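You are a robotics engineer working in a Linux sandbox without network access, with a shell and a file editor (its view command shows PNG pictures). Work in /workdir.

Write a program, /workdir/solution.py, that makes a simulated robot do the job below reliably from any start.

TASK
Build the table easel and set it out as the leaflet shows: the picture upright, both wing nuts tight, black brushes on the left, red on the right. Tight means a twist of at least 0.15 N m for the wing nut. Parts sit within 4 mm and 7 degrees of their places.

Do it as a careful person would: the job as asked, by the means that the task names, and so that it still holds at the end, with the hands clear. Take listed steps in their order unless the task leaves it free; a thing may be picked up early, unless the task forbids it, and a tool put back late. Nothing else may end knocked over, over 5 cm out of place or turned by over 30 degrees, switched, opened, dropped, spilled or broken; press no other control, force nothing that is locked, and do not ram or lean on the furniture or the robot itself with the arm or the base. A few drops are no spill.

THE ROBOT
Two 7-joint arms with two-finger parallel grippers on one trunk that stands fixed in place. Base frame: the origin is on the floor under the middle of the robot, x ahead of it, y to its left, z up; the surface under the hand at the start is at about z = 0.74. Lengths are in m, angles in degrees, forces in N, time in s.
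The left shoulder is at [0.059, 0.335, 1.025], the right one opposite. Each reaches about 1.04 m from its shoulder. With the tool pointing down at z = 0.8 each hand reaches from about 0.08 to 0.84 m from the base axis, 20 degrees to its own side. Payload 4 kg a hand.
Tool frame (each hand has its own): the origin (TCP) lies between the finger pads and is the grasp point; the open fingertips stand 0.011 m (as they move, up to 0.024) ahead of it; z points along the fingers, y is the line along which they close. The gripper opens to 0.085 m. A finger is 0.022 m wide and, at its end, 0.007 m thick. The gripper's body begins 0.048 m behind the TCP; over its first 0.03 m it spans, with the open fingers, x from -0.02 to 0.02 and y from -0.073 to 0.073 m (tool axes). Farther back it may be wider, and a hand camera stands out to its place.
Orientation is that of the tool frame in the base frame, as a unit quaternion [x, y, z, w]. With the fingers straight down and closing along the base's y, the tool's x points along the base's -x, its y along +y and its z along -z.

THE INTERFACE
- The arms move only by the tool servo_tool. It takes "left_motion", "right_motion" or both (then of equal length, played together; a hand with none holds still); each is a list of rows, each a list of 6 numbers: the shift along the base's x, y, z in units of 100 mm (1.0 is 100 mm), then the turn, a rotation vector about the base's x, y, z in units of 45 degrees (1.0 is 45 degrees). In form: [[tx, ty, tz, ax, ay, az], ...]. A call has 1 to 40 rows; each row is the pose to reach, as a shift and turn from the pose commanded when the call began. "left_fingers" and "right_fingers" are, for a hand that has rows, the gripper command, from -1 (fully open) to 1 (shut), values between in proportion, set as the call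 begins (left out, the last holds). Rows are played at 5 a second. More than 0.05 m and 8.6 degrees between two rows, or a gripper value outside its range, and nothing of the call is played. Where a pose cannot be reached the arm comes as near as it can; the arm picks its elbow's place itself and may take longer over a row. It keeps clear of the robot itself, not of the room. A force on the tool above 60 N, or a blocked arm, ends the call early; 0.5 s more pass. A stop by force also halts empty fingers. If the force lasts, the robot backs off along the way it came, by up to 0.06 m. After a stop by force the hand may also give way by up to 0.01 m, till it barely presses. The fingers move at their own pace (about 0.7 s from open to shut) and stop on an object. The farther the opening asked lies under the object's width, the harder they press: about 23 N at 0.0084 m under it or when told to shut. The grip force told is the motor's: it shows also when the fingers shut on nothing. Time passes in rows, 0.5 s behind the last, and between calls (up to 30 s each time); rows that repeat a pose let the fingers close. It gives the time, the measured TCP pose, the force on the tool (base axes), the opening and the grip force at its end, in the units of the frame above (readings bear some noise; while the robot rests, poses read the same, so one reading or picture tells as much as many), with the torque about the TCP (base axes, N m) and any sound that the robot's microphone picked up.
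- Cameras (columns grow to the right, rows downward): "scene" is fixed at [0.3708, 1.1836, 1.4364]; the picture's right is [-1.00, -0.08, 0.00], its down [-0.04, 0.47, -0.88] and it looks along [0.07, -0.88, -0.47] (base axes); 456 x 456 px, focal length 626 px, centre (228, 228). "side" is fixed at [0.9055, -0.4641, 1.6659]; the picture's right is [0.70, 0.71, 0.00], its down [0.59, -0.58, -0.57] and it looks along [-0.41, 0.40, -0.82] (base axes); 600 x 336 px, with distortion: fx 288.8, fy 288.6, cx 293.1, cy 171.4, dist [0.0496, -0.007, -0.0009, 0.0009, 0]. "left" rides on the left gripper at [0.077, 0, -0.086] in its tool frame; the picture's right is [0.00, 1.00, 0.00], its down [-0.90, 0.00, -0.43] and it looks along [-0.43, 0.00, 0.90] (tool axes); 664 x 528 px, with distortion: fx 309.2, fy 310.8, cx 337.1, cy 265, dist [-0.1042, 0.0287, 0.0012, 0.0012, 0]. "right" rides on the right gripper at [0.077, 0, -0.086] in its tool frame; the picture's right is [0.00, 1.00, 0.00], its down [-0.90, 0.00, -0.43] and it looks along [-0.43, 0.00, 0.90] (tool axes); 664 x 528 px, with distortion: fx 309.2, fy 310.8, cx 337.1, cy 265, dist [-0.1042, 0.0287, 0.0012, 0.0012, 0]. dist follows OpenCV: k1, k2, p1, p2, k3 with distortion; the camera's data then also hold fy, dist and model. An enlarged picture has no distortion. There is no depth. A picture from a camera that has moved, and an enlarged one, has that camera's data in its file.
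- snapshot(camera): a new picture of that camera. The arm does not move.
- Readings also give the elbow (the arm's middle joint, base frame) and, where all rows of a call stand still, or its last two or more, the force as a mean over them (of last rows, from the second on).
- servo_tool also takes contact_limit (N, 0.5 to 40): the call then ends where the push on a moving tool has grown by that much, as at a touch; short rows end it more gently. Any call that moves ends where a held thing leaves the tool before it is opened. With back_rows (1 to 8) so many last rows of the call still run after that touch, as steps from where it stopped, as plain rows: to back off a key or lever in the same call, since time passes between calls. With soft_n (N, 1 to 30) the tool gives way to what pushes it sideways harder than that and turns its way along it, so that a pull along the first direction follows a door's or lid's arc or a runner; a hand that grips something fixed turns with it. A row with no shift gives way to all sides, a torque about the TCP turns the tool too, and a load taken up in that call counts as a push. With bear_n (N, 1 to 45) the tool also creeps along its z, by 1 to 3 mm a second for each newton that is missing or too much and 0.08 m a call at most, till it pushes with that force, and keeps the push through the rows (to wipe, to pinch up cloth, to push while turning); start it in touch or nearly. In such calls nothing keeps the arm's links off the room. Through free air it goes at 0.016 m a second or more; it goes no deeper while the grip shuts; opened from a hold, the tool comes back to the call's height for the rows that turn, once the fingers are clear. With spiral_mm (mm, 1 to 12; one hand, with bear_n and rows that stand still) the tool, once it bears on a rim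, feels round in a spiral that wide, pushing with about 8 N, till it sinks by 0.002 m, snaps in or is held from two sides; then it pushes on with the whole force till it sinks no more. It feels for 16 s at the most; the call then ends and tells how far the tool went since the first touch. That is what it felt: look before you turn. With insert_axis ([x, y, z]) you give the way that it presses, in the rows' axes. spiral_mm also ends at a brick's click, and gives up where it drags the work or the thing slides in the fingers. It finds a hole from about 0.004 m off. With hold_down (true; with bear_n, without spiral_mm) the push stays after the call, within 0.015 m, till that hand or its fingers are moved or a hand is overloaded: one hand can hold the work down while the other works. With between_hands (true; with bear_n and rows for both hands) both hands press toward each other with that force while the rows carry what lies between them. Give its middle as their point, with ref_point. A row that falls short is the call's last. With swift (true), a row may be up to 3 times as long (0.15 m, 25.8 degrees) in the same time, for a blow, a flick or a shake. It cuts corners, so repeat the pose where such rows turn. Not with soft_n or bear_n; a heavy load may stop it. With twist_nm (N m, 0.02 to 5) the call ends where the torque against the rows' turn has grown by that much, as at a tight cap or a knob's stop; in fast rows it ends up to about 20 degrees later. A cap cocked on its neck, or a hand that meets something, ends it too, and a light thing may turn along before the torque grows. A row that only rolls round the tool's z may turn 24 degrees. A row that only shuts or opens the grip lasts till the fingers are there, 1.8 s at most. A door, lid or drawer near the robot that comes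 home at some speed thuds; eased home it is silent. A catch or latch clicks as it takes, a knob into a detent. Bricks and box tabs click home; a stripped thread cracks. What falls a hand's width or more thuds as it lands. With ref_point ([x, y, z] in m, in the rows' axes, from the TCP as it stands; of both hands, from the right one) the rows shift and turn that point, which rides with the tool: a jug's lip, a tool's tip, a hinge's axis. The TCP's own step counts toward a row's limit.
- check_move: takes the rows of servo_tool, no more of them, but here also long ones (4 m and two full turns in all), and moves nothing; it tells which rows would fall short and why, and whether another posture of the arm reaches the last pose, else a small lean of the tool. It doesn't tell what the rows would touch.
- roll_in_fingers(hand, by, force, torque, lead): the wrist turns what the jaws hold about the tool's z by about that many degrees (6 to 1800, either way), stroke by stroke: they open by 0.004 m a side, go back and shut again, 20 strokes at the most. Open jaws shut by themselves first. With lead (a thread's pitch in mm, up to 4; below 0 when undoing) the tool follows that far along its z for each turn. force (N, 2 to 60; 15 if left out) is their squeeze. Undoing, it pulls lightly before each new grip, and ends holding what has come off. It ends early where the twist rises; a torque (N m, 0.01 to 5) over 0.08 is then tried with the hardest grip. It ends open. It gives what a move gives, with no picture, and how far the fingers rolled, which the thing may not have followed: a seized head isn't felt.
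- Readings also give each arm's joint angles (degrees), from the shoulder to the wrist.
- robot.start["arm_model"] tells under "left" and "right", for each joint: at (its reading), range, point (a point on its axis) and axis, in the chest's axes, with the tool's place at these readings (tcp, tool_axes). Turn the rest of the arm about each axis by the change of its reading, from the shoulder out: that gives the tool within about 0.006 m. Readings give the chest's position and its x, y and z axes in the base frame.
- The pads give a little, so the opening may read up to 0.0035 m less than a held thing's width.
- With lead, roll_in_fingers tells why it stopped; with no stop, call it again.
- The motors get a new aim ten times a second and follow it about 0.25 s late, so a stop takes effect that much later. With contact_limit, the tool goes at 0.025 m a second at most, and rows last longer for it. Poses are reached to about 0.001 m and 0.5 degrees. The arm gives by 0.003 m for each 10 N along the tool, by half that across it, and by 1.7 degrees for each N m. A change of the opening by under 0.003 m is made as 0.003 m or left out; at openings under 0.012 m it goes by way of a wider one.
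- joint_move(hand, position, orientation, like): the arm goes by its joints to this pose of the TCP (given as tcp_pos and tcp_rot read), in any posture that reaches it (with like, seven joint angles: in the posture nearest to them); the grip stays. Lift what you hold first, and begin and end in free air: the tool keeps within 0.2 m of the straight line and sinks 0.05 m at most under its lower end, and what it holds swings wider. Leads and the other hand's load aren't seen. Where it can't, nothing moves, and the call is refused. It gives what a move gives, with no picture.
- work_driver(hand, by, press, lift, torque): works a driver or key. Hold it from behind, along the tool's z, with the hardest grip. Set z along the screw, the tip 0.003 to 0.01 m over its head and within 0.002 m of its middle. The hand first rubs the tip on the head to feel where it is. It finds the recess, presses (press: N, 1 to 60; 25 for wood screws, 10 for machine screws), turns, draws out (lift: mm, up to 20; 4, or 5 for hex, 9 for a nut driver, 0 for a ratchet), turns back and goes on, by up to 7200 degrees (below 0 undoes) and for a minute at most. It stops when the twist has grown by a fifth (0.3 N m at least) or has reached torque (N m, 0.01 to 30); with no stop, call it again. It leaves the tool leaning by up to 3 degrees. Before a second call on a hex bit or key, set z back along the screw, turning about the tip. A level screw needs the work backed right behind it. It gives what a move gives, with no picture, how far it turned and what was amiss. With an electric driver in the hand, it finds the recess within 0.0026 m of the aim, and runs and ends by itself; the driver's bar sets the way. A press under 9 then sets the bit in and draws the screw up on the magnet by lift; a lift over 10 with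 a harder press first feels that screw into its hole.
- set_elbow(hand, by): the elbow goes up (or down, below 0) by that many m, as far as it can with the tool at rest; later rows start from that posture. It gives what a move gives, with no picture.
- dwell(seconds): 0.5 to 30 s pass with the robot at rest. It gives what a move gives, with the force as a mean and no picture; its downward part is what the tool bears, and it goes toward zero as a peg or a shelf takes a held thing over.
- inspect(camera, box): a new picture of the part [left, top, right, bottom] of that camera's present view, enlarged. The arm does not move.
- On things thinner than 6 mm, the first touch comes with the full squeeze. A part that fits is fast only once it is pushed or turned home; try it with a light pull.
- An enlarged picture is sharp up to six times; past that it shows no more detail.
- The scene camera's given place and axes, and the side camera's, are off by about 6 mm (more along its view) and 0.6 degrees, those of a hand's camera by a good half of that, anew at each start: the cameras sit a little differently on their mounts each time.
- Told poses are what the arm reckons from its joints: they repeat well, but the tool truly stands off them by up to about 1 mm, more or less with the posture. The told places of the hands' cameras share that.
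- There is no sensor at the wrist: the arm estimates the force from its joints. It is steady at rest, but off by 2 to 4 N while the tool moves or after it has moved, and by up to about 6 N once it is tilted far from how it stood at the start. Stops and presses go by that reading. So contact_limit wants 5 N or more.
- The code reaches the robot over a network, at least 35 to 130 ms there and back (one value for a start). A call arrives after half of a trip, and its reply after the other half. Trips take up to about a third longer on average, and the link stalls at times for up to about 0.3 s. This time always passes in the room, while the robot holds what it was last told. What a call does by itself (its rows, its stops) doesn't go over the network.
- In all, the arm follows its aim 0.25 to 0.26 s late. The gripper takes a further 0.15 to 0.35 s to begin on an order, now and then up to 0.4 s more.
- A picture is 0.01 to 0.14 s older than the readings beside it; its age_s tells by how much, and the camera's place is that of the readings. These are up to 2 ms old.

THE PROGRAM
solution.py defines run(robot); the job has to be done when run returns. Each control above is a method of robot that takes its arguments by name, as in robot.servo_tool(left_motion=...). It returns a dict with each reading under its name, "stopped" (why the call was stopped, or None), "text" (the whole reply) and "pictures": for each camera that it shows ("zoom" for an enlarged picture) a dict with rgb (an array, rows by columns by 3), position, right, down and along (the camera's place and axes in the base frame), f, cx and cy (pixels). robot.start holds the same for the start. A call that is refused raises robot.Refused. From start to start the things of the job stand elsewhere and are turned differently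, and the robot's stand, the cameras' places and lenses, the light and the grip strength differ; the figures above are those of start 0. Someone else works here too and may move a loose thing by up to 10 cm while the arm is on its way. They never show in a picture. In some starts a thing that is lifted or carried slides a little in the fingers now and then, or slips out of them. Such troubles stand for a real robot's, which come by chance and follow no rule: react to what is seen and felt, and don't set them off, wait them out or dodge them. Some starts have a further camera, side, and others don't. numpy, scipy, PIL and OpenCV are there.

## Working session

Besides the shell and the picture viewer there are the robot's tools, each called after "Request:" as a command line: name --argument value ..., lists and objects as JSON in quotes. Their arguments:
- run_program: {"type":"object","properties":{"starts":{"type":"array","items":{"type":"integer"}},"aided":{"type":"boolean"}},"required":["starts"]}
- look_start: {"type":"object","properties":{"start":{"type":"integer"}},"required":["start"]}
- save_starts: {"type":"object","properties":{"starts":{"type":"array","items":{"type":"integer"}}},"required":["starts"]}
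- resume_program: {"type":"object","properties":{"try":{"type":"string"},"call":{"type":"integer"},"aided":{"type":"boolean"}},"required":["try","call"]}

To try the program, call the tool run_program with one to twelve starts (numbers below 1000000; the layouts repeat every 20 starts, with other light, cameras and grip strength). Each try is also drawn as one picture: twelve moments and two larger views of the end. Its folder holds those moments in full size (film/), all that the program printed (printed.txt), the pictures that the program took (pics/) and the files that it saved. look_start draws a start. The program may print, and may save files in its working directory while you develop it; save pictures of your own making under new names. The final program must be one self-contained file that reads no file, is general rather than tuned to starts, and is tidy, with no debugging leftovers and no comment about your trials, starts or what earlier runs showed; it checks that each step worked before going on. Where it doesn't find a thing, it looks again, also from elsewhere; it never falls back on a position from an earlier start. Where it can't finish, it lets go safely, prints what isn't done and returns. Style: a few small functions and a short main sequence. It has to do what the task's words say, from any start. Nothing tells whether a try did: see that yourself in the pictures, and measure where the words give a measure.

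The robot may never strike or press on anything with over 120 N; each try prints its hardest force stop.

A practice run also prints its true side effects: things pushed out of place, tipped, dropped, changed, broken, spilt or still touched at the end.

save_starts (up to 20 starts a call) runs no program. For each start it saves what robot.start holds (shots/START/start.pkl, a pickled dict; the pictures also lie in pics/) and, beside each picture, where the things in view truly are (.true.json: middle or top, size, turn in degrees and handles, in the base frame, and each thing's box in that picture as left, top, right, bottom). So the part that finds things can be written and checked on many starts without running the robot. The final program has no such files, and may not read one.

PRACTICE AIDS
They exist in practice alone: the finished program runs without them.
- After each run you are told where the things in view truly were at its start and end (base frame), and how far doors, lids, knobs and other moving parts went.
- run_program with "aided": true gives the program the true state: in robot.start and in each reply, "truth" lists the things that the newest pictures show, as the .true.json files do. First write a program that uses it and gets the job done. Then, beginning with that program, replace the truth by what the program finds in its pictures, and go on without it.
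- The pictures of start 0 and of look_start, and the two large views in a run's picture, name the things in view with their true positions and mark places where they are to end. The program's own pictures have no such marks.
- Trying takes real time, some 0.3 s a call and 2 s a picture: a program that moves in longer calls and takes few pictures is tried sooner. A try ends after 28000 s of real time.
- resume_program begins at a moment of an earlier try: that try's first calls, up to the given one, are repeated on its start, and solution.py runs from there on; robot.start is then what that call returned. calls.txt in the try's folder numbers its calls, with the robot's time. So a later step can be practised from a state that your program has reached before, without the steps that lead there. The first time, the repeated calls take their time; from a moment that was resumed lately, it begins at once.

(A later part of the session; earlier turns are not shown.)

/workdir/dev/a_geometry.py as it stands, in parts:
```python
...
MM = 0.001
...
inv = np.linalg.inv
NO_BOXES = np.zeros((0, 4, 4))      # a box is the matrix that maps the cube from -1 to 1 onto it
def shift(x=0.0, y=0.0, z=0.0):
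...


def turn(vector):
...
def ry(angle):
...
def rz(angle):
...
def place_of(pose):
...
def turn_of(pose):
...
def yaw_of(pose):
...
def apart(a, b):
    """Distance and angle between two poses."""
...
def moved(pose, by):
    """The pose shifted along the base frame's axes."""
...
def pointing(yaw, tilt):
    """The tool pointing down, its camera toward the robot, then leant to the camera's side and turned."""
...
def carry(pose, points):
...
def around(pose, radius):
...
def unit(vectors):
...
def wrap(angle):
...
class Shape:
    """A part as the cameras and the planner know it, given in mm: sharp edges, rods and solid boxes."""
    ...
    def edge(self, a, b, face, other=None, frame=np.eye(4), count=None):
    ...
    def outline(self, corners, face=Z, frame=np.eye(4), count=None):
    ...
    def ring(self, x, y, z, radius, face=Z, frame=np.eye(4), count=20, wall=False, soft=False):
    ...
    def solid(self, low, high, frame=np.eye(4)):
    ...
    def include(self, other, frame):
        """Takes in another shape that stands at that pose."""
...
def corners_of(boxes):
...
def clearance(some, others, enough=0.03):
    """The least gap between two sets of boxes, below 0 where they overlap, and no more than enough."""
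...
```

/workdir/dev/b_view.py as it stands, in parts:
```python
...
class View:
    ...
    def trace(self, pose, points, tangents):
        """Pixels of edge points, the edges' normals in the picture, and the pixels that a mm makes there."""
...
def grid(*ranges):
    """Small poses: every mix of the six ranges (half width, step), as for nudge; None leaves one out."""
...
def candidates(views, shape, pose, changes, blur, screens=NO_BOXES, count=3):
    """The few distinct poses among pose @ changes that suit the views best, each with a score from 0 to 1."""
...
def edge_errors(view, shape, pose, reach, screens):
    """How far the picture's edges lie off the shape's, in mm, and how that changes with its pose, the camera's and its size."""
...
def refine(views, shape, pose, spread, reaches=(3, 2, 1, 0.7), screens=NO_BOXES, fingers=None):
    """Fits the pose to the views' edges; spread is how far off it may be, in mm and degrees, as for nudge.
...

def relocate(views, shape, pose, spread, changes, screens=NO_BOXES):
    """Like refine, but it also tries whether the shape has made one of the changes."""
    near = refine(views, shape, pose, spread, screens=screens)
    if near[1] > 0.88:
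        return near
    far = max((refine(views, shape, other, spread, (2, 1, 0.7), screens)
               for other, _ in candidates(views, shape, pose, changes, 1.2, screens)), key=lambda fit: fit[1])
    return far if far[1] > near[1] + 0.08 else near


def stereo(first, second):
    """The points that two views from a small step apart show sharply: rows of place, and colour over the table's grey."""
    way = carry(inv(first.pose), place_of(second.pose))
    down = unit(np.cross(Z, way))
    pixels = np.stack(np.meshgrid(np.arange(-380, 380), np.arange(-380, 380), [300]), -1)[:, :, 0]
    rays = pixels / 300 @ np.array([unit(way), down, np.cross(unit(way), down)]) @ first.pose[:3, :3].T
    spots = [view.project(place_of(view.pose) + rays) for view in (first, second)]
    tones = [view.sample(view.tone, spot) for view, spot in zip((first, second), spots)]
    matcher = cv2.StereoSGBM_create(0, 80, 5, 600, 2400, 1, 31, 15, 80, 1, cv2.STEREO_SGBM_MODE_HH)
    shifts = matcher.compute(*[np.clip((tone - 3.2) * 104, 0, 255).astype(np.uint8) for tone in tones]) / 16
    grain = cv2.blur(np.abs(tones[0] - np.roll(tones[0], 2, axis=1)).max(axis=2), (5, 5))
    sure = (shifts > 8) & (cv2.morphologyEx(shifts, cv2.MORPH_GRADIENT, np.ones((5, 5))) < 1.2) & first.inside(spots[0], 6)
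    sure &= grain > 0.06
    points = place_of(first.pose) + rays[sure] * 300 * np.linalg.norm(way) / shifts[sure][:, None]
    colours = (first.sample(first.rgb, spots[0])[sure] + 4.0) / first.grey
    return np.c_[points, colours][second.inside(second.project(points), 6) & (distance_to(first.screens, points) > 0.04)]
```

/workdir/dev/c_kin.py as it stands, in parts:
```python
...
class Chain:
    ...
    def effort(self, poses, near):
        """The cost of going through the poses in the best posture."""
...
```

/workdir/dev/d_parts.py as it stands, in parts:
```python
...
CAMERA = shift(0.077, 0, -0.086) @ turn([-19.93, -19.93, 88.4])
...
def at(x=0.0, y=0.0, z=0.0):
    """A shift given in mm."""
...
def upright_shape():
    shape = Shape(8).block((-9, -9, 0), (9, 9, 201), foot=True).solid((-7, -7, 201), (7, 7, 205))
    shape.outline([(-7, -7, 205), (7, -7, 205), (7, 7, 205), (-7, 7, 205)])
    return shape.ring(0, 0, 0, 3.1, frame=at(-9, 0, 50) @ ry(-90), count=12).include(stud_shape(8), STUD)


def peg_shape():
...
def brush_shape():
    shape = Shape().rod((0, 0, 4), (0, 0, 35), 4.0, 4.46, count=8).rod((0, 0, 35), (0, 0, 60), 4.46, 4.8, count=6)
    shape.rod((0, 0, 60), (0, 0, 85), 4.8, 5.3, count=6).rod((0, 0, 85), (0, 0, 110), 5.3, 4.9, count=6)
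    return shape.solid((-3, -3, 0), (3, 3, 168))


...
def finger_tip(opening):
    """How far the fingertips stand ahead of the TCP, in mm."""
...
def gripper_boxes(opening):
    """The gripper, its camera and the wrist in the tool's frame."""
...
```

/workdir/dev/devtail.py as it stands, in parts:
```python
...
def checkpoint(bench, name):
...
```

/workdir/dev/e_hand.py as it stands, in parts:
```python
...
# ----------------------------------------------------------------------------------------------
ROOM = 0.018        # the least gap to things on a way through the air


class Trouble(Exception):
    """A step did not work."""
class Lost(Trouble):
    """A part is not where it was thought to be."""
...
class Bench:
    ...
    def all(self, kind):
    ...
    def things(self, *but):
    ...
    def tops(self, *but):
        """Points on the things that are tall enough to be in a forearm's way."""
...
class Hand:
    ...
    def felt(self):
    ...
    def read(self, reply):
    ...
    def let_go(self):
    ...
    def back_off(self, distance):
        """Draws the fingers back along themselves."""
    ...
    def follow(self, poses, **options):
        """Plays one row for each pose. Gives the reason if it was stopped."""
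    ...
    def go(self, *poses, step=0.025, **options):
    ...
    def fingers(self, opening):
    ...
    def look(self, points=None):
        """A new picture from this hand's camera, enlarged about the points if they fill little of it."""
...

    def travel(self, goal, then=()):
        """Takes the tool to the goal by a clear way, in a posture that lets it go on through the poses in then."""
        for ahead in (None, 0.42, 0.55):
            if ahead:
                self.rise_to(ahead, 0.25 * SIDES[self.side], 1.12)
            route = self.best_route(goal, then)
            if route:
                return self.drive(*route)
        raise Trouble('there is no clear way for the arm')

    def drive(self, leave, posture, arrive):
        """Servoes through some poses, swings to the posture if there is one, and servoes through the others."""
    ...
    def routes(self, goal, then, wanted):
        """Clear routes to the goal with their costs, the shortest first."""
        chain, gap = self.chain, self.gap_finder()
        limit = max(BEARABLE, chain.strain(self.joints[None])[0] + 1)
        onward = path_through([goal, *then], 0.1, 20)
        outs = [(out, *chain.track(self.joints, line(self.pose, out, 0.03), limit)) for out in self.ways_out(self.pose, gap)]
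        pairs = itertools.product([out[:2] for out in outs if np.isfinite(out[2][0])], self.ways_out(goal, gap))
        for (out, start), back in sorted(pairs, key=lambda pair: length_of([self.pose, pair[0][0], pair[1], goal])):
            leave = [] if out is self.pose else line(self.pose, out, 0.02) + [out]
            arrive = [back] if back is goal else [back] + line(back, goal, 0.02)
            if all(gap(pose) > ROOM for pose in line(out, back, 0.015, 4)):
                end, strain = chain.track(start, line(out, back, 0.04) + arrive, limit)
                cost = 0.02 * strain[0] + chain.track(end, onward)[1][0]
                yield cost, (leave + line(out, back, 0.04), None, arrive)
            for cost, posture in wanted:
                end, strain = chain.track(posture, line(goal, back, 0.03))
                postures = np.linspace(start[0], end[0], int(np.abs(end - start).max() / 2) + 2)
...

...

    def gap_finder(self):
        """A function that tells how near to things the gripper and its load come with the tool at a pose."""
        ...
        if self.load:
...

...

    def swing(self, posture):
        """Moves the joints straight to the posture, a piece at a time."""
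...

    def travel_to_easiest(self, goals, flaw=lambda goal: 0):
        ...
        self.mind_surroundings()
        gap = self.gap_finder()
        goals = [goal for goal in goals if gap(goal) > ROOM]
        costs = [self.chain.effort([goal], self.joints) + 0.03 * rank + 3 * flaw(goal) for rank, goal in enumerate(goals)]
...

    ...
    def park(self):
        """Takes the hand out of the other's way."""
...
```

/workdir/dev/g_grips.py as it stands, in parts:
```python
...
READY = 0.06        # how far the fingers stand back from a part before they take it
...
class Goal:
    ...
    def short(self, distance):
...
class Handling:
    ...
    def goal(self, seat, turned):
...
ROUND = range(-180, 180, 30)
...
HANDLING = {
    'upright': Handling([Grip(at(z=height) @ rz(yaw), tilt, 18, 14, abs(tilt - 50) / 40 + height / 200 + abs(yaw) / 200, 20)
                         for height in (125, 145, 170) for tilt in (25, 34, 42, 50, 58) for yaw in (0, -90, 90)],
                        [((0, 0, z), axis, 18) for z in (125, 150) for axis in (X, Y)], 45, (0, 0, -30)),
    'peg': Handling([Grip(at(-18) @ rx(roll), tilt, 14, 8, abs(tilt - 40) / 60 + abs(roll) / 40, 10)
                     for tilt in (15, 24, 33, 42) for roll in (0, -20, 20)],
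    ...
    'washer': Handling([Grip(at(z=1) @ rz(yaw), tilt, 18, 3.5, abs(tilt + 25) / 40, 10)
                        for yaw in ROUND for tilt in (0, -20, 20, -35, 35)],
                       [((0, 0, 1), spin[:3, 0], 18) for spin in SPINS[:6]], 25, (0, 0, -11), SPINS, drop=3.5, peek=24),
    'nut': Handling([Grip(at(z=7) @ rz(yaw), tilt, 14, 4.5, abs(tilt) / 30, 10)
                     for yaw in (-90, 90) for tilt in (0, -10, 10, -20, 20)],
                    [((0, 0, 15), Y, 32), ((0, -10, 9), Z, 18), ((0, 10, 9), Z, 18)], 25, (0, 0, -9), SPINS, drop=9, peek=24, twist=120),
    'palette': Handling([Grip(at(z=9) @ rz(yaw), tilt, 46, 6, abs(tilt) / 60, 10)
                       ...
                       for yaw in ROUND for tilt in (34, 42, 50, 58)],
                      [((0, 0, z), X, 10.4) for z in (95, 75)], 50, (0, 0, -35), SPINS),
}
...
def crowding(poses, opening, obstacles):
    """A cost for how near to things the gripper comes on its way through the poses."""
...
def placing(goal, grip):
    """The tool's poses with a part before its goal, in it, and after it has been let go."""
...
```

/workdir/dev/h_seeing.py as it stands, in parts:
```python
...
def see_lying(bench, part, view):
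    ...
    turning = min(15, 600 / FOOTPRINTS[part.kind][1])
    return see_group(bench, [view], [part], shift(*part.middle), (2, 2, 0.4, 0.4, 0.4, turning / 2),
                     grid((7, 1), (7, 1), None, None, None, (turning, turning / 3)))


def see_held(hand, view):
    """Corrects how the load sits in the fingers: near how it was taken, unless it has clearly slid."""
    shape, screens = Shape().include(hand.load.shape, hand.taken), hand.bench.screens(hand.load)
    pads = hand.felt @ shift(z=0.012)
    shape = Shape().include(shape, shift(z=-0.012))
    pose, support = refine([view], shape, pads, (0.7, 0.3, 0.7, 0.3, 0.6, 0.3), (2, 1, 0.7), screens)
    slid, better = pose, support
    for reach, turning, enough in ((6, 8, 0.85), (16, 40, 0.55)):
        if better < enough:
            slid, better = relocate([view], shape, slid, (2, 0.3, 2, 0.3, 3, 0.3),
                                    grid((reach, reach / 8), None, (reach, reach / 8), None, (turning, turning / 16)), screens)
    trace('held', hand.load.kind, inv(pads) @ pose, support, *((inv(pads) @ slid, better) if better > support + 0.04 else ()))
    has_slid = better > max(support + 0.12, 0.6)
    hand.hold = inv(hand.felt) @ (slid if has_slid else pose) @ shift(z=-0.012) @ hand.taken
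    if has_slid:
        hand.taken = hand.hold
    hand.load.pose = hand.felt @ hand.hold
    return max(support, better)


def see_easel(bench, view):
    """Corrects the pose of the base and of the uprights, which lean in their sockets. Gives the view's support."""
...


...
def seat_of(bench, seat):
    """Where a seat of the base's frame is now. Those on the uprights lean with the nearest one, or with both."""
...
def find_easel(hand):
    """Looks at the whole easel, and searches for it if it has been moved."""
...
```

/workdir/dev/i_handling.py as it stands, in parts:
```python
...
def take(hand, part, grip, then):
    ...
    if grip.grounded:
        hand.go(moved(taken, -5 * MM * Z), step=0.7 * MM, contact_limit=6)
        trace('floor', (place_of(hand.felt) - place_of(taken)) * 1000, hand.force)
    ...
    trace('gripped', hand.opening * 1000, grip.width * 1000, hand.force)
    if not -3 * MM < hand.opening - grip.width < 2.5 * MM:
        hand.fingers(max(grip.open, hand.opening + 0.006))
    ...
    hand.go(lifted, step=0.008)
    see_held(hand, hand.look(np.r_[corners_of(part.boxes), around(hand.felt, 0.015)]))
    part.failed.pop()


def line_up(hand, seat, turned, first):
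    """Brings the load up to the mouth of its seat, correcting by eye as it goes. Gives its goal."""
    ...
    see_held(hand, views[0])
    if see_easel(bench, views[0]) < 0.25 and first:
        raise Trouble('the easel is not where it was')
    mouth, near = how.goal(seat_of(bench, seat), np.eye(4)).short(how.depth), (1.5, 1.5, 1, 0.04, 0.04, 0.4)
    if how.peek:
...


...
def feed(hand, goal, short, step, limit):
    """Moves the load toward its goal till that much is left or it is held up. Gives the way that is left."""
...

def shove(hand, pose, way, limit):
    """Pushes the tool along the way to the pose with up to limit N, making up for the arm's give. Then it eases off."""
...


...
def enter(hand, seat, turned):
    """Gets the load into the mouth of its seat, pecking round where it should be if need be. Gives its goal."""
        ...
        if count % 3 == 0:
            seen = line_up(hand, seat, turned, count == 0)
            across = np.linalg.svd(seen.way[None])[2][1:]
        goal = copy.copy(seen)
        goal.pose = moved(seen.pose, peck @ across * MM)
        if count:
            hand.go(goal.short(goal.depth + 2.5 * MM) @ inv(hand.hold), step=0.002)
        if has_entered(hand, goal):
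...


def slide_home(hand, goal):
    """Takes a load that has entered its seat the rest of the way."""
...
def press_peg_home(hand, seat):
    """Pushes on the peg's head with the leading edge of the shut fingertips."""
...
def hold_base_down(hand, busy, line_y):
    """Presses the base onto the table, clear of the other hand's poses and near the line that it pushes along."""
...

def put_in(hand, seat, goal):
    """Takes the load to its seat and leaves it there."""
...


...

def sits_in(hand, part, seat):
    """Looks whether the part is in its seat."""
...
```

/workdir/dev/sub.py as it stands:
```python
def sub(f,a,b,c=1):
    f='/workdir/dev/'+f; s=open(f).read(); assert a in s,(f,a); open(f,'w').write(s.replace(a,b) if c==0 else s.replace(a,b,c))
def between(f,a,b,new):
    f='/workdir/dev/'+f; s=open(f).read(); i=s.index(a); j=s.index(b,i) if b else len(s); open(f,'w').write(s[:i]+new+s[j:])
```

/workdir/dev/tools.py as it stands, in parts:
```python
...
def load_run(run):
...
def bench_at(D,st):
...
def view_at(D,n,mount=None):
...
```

```bash
cd /workdir
cat > dev/j_nuts.py <<'E'


# ----------------------------------------------------------------------------------------------
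# Screwing a wing nut on
# ----------------------------------------------------------------------------------------------
FORK = 0.009        # the opening with which the fingers straddle the wings loosely
WIDE = 0.04         # the opening with which they pass round the wings
SWEEP = 260         # how far the wrist may turn in one stroke
SLACK = 12          # how far the wings lag behind the fork
TIGHT = 0.42        # by how many N m the twist's reading has to grow; that leaves about 0.3 on the nut


class Fork:
    """The fingers about the axis of a nut, leaning if need be. Angles count clockwise, from 0 to SWEEP."""

    def __init__(self, hand, nut, lean, start):
        self.hand, self.nut, self.lean = hand, nut, lean
        self.frame = nut.pose @ rz(-start)
        self.height = 14.0      # of the fingertips over the nut's underside, in mm

    def pose(self, angle, rise=0.0):
        wings = shift(*carry(self.nut.pose, 0.015 * Z))
        frame = moved(self.frame, place_of(self.nut.pose) - place_of(self.frame))
        tips = frame @ rz(-angle) @ at(z=self.height + rise) @ pointing(90, 0)
        return wings @ turn(self.lean) @ inv(wings) @ tips @ at(z=-finger_tip(FORK))

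    def sweep(self):
        return [self.pose(0, 35)] + [self.pose(angle) for angle in np.linspace(0, SWEEP, 5)]

    @property
    def angle(self):
        """The angle that the tool has."""
        return wrap(turn_of(inv(self.pose(SWEEP / 2)) @ self.hand.felt)[2]) + SWEEP / 2

    @property
    def wings(self):
        """The least angle at which the fingers lie along the wings."""
        return -yaw_of(inv(self.frame) @ self.nut.pose) % 180

    def turn_to(self, angle, step, **options):
        angles = np.linspace(self.angle, angle, int(abs(angle - self.angle) / step) + 2)
        return self.hand.follow([self.pose(angle) for angle in angles], **options)

    def straddle(self, opening):
        """Opens the fingers, turns them back to the wings and closes them to that opening."""
        self.hand.fingers(WIDE)
        self.turn_to(self.wings, 20)
        self.hand.fingers(opening)

    def drove_to(self, angle):
        """Notes that the wings have been turned to that angle. The thread's pitch is 1 mm."""
        by = max(0.0, angle - self.wings)
        self.nut.pose = self.nut.pose @ rz(-by) @ at(z=-by / 360)
        return by


def start_thread(hand, goal):
    """Turns the nut, which is on the tip of its screw, under a light push, and lets it go."""
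    nut, grip = hand.load, hand.grip
    poses = [goal.short(goal.drop - MM) @ rz(-angle) @ grip.pose for angle in range(0, goal.twist + 1, 6)]
    if hand.follow(poses, twist_nm=0.35):
        hand.go(*poses[:1 + np.argmin([apart(hand.felt, pose)[1] for pose in poses])][::-1])
        raise Trouble('the nut did not catch its thread')
    hand.go(hand.felt)
    hand.load = None
    hand.fingers(WIDE)
    hand.back_off(0.035)
    see_nut(hand, nut)


def see_nut(hand, nut):
    """Corrects the pose of a nut on its screw."""
    view = hand.look(around(nut.pose, 0.03))
    changes = grid((4, 1), (4, 1), None, None, None, (90, 7.5))
    pose, support = relocate([view], nut.shape, nut.pose, (1.5, 1.5, 2, 0.1, 0.1, 6), changes)
    trace('  nut', inv(nut.pose) @ pose, support)
    if support < 0.5:
        raise Lost(nut)
    nut.pose = pose


def set_fork(bench, nut, handy):
    """Brings the hand that can best turn the nut over it, leaning toward its shoulder as far as it must."""
    options = []
    for hand in bench.hands.values():
        hand.chain.avoid, hand.chain.tops = hand.other.chain.column, bench.tops()
        axis = unit(np.cross(nut.pose[:3, 2], hand.chain.points[1] - place_of(nut.pose)))
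        for lean in (0, 7, 14, 21):
            forks = [Fork(hand, nut, lean * axis, start) for start in range(0, 360, 45)]
            options += [(hand.chain.effort(fork.sweep(), hand.joints) + lean / 10 + (hand is not handy), fork) for fork in forks]
            if min(cost for cost, _ in options) < lean / 10 + 2:
                break
    cost, fork = min(options, key=lambda option: option[0])
    trace('fork', cost, fork.hand.side, np.linalg.norm(fork.lean))
    if not np.isfinite(cost):
        raise Trouble('the nut is out of reach')
    fork.hand.other.park()
    fork.hand.fingers(WIDE)
    fork.hand.travel(fork.sweep()[0], fork.sweep()[1:])
    see_nut(fork.hand, nut)
    return fork


def tighten(fork):
    """Shuts the fingers on the wings and turns till the twist is high or prises them open. Tells whether it did."""
    hand = fork.hand
    fork.straddle(0)
    calm, width, tight = hand.torque, hand.opening, False
    for angle in np.arange(fork.wings + 4, fork.wings + 76, 4):
        hand.follow([fork.pose(angle)])
        twist = (calm - hand.torque) @ hand.felt[:3, 2]
        tight = width > 2 * MM and (twist > TIGHT or hand.opening > width + 3 * MM)
        if tight:
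            break
    trace('tighten', tight, fork.angle - fork.wings, twist, width * 1000, hand.opening * 1000)
    fork.drove_to(fork.angle - 5 * tight)
    return tight


def run_down(bench, nut, handy):
    """Spins a nut that has caught its thread down its screw, stroke by stroke, and tightens it."""
    fork = set_fork(bench, nut, handy)
    hand, turned = fork.hand, 0.0
    hand.go(fork.pose(0), step=0.008)
    fork.straddle(FORK)
    hand.go(fork.pose(fork.wings, -10), step=0.7 * MM, contact_limit=6)
    fork.height += (place_of(hand.felt) - place_of(fork.pose(fork.wings))) @ nut.pose[:3, 2] / MM + 1.5
    trace('height', fork.height)
    tight = False
    while not tight and turned < 9 * 360:
        met = fork.turn_to(SWEEP, 14, twist_nm=0.25)
        turned += fork.drove_to(fork.angle - SLACK) + 1
        trace('stroke', met and 'met', turned, hand.opening * 1000)
        tight = met and tighten(fork)
        if not tight:
            fork.straddle(FORK)
    hand.fingers(WIDE)
    hand.back_off(0.04)
    if not tight:
        raise Trouble('the nut did not get tight')
E
python3 - <<'E'
exec(open('/workdir/dev/sub.py').read())
# --- fitting: decisive edges
between('b_view.py','def relocate(','def stereo(','''def backing(views, shape, pose, rival, screens):
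    """The share of the shape's edges that the views bear out, among those that a rival pose would have elsewhere."""
    errors, slopes, noise, seen = map(np.concatenate, zip(*[edge_errors(view, shape, pose, 0.7, screens) for view in views]))
    change = inv(pose) @ rival
    telling = np.abs(slopes[:, :6] @ np.r_[place_of(change) / MM, turn_of(change)]) > 1
    return (seen & (np.abs(errors) < 0.25 + 1.5 * noise))[telling].sum() / max(telling.sum(), 10)


def relocate(views, shape, pose, spread, changes, screens=NO_BOXES):
    """Like refine, but it also tries whether the shape has made one of the changes."""
    best, support = refine(views, shape, pose, spread, screens=screens)
    for guess, _ in candidates(views, shape, pose, changes, 1.2, screens) if support < 0.97 else ():
        other, better = refine(views, shape, guess, spread, (2, 1, 0.7), screens)
        if better > support and backing(views, shape, other, best, screens) > backing(views, shape, best, other, screens) + 0.25:
            best, support = other, better
    return best, support


''')
between('h_seeing.py','def see_held(','def see_easel(','''def see_held(hand, view):
    """Corrects how the load sits in the fingers. Tells whether it has slid."""
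    pads, screens = hand.felt @ at(z=12), hand.bench.screens(hand.load)
    shape, spread = Shape().include(hand.load.shape, at(z=-12) @ hand.taken), (1.2, 0.3, 1.2, 0.3, 1, 0.3)
    down = -pads[2, :3] * (1, 0, 1)
    slides = np.array([at(*down * way) @ ry(angle) for way in range(0, 36) for angle in range(-12, 13, 2)])
    pose, support = relocate([view], shape, pads, spread, slides, screens)
    if support < 0.65:
        pose, support = relocate([view], shape, pose, spread, grid((14, 2), None, (14, 2), None, (45, 2.5)), screens)
    trace('held', hand.load.kind, inv(pads) @ pose, support)
    hand.hold = inv(hand.felt) @ pose @ at(z=-12) @ hand.taken
    hand.load.pose = hand.felt @ hand.hold
    distance, angle = apart(pads, pose)
    if distance > 4 * MM or angle > 4:
        trace('SLID')
        hand.taken = hand.hold
    return hand.taken is hand.hold


''')
sub('h_seeing.py',"(2, 2, 0.4, 0.4, 0.4, turning / 2)","(2, 2, 1, 0.4, 0.4, turning / 2)")
sub('d_parts.py',"    shape.outline([(-7, -7, 205), (7, -7, 205), (7, 7, 205), (-7, 7, 205)])\n","""    shape.outline([(-7, -7, 205), (7, -7, 205), (7, 7, 205), (-7, 7, 205)])
    for side in (rz(0), rz(90), rz(180), rz(270)):
        shape.edge((9, -9, 0), (9, 9, 0), X, frame=side, count=8)
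""")
sub('d_parts.py',"    return shape.solid((-3, -3, 0), (3, 3, 168))","    return shape.ring(0, 0, 0.3, 3.9, face=-Z, count=16, wall=True).solid((-3, -3, 0), (3, 3, 168))")
# --- travel
sub('e_hand.py','''    def travel(self, goal, then=()):
        """Takes the tool to the goal by a clear way, in a posture that lets it go on through the poses in then."""''','''    def travel(self, goal, then=(), short=False):
        """Takes the tool to the goal by a clear way, in a posture that lets it go on through the poses in then.

        With short it stays in free air, before the last straight piece."""''')
sub('e_hand.py',"                return self.drive(*route)\n        raise Trouble('there is no clear way","                return self.drive(*route[:2], route[2][:1] if short else route[2])\n        raise Trouble('there is no clear way")
between('e_hand.py','    def gap_finder(self):','    def swing(self','''    def gap_finder(self, slid=0.0):
        """A function that tells how near to things the gripper and its load, if it slid down, come with the tool at a pose."""
        gripper, obstacles = gripper_boxes(round(self.opening, 3)), self.bench.obstacles(self)
        load = self.hold @ self.load.shape.boxes if self.load else NO_BOXES
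        return lambda pose: clearance(np.concatenate([pose @ gripper, pose @ load, moved(pose, -slid * Z) @ load]), obstacles, ROOM + MM)

    def ways_out(self, pose):
        """Poses in free air that the tool gets to in a straight line without coming nearer to anything."""
        gap, air = self.gap_finder(), self.gap_finder(SLIDE)
        least, found = min(gap(pose) - 1.5 * MM, ROOM), [pose] * bool(air(pose) > ROOM)
        for way in unit([Z, Z - X, Z - 0.2 * X, Z - pose[:3, 2], -pose[:3, 2]]):
            for step in range(1, 27):
                out = moved(pose, 0.01 * step * way)
                if gap(out) < least:
                    break
                if step in (4, 8, 15, 26) and air(out) > ROOM and all(apart(out, other)[0] > 0.035 for other in found):
                    found.append(out)
        return found

''')
sub('e_hand.py',"chain, gap = self.chain, self.gap_finder()","chain, gap = self.chain, self.gap_finder(SLIDE)")
sub('e_hand.py',"self.ways_out(self.pose, gap)","self.ways_out(self.pose)")
sub('e_hand.py',"self.ways_out(goal, gap)","self.ways_out(goal)")
sub('e_hand.py',"ROOM = 0.018        # the least gap to things on a way through the air\n","ROOM = 0.018        # the least gap to things on a way through the air\nSLIDE = 0.015       # and that much more under a load, which may slide in the fingers\n")
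sub('e_hand.py',"        gap = self.gap_finder()\n        goals = [goal","        gap = self.gap_finder(SLIDE)\n        goals = [goal")
# --- grips
sub('g_grips.py',"drop=3.5, peek=24)","drop=5, peek=24)")
sub('g_grips.py',"drop=9, peek=24","drop=5, peek=24")
sub('g_grips.py',"""tilt, 14, 4.5, abs(tilt) / 30, 10)
                     for yaw in (-90, 90) for tilt in (0, -10, 10, -20, 20)],""","""tilt, 14, 4.5, abs(tilt + 12) / 30, 10)
                     for yaw in (-90, 90) for tilt in (0, -10, -20, -28)],""")
sub('g_grips.py',"for yaw in ROUND for tilt in (0, -20, 20, -35, 35)],","for yaw in ROUND for tilt in (0, -20, 20, -35)],")
sub('g_grips.py',"for axis in (X, Y)], 45, (0, 0, -30)),","for axis in (X, Y)], 60, (0, 0, -30)),")
sub('g_grips.py',"for z in (95, 75)], 50,","for z in (95, 75)], 65,")
# --- handling
sub('i_handling.py',"""    see_held(hand, hand.look(np.r_[corners_of(part.boxes), around(hand.felt, 0.015)]))
    part.failed.pop()
""","""    height = corners_of(part.boxes)[:, 2].min()
    see_held(hand, look_at_load(hand))
    part.failed.pop()
    if corners_of(part.boxes)[:, 2].min() < height - 5 * MM:
        hand.go(moved(lifted, (height - corners_of(part.boxes)[:, 2].min()) * Z), step=0.008)


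def look_at_load(hand):
    corners = corners_of(hand.load.boxes)
    return hand.look(np.r_[corners, corners - 0.02 * Z, around(hand.felt, 0.015)])


def bring(hand, goal):
    \"\"\"Takes the load toward its goal and stops in free air; by a new way if it has slid. Gives the view from there.\"\"\"
    for _ in range(3):
        poses = placing(goal, hand.grip)
        hand.travel(poses[0], poses[1:], short=True)
        if not see_held(hand, look_at_load(hand)):
            return
    raise Trouble(f'the {hand.load.kind} keeps sliding')
""")
sub('i_handling.py',"""    if see_easel(bench, views[0]) < 0.25 and first:
        raise Trouble('the easel is not where it was')
""","    see_easel(bench, views[0])\n")
sub('i_handling.py',"def line_up(hand, seat, turned, first):","def line_up(hand, seat, turned):")
sub('i_handling.py',"seen = line_up(hand, seat, turned, count == 0)\n","seen = line_up(hand, seat, turned)\n            if HANDLING[hand.load.kind].peek:\n                feel_stud(hand, seen)\n")
sub('i_handling.py',"        if count:\n            hand.go(goal.short(goal.depth + 2.5 * MM) @ inv(hand.hold), step=0.002)","        hand.go(goal.short(goal.depth + 3 * MM) @ inv(hand.hold), step=0.002)")
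sub('i_handling.py','def shove(','''def feel_stud(hand, goal):
    """Touches the screw's tip with the rim of the load, and corrects the goal along the line of sight."""
    aside = copy.copy(goal)
    aside.pose = goal.pose @ at(y=4.7)
    hand.go(aside.short(goal.depth + 4 * MM) @ inv(hand.hold), step=0.002)
    higher = feed(hand, aside, goal.depth - 7 * MM, 0.7 * MM, 6) - goal.depth
    hand.go(aside.short(goal.depth + higher + 3 * MM) @ inv(hand.hold), step=0.002)
    sight = place_of(hand.felt @ CAMERA) - place_of(goal.short(goal.depth))
    trace('tip', higher * 1000)
    if higher > -5 * MM:
        goal.pose = moved(goal.pose, -sight * higher / (sight @ goal.way))


def shove(''')
between('i_handling.py','def put_in(','def sits_in(','''def put_in(hand, seat, turned):
    """Takes the load to its seat and leaves it there."""
    bench, part, how = hand.bench, hand.load, HANDLING[hand.load.kind]
    bring(hand, how.goal(seat_of(bench, seat), turned))
    if see_easel(bench, hand.look()) < 0.4:
        find_easel(hand)
        bring(hand, how.goal(seat_of(bench, seat), turned))
    poses = placing(how.goal(seat_of(bench, seat), turned), hand.grip)
    if not np.isfinite(crowding(poses, hand.width, bench.things(part) @ np.diag([0.9, 0.9, 0.9, 1]))):
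        trace('CROWDED')
    hand.go(poses[0], step=0.015)
    checkpoint(hand.bench, 'hover ' + part.kind)
    if part.kind == 'nut':
        start_thread(hand, enter(hand, seat, turned))
        checkpoint(hand.bench, 'started')
        run_down(bench, part, hand)
        part.seat = seat
        return
    if part.kind == 'peg':
        hold_base_down(hand.other, poses, seat[1, 3])
        enter(hand, seat, turned)
        hand.let_go()
        press_peg_home(hand, seat)
        hand.other.back_off(READY)
    else:
        slide_home(hand, enter(hand, seat, turned))
        hand.let_go()
    hand.back_off(0.04)
    part.seat, part.pose = seat, seat_of(hand.bench, seat) @ (np.eye(4) if part.kind == 'picture' else turned)


def set_down(hand, goal):
    """Leaves the load at a free place."""
    part = hand.load
    bring(hand, goal)
    hand.go(placing(goal, hand.grip)[0], step=0.015)
    feed(hand, goal, 0, 2 * MM, 5)
    hand.let_go()
    hand.back_off(0.04)
    part.pose, part.failed = goal.turned, []


''')
sub('i_handling.py'," by a new way if it has slid. Gives the view from there."," by a new way if it has slid.")
sub('k_job.py',"put_in(hand, seat, goal)","put_in(hand, seat, goal.turned)")
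sub('i_handling.py',"        hand.go(moved(taken, -5 * MM * Z)","        hand.go(moved(taken, -5 * MM * Z)")
sub('i_handling.py',"    if not -3 * MM < hand.opening - grip.width < 2.5 * MM:","    if not -max(3 * MM, 7 * MM * (grip not in HANDLING[part.kind].grips)) < hand.opening - grip.width < 2.5 * MM or hand.opening < 3 * MM:")
E
cat > /tmp/t.py <<'E'
exec(open('/workdir/dev/tools.py').read())
for run,ns in (('023_start0',(66,68,86)),('023_start12',(114,163,174,223,244,263,342,451)),('025',(440,500,502,506))):
  D=load_run(run)
  for n in ns:
    if n not in [l['n'] for l in D['looks']]: continue
    v=view_at(D,n); b=bench_at(D,v.state); h=b.hands[v.side]; h.told=v.told@inv(CAMERA)@inv(h.bias)
    t=time.time(); see_held(h,v); print('   ',n,'%.2fs'%(time.time()-t))
E
python3 /tmp/t.py | paste - - | cut -c1-200
```

```text
[0 0s] held upright <0.2 -0.0 -0.7|0.0 -0.3 -0.0> 0.948	    66 0.06s
[0 0s] held upright <0.1 0.1 -0.4|-0.0 -0.2 -0.0> 0.983	    68 0.04s
[0 0s] held upright <-5.9 -0.3 6.2|0.5 1.8 0.2> 0.595	[0 0s] SLID
    86 0.38s	[0 0s] held peg <-0.1 0.0 0.3|-0.0 -0.6 -0.1> 0.846
    114 0.07s	[0 0s] held peg <-0.5 -0.0 0.5|-0.0 -0.4 -0.1> 0.723
    163 0.08s	[0 0s] held peg <-0.9 -0.0 0.8|-0.2 0.2 -0.6> 0.828
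    174 0.06s	[0 0s] held ledge <-0.3 0.1 0.1|0.3 0.0 0.2> 0.927
    223 0.10s	[0 0s] held picture <-0.1 0.0 0.2|0.4 -0.3 -0.2> 0.912
    244 0.17s	[0 0s] held clamp bar <-0.2 0.0 -0.3|-0.7 0.5 -0.1> 0.957
    263 0.09s	[0 0s] held washer <-0.2 -0.0 -0.2|0.0 -0.4 0.0> 0.846
    342 0.06s	[0 0s] held washer <-0.3 0.2 -0.2|-0.1 -0.2 -0.0> 0.731
    451 0.06s	[0 0s] held nut <0.3 -0.0 0.3|0.4 -1.3 -0.7> 0.942
    440 0.07s	[0 0s] held nut <-0.4 -0.0 -0.5|0.0 0.4 -0.0> 0.81
    500 0.05s	[0 0s] held nut <-0.5 -0.1 -0.8|-0.0 -0.4 -0.0> 0.81
    502 0.14s	[0 0s] held nut <-0.3 -0.0 -0.7|-0.0 0.2 -0.0> 0.881
    506 0.06s	
```

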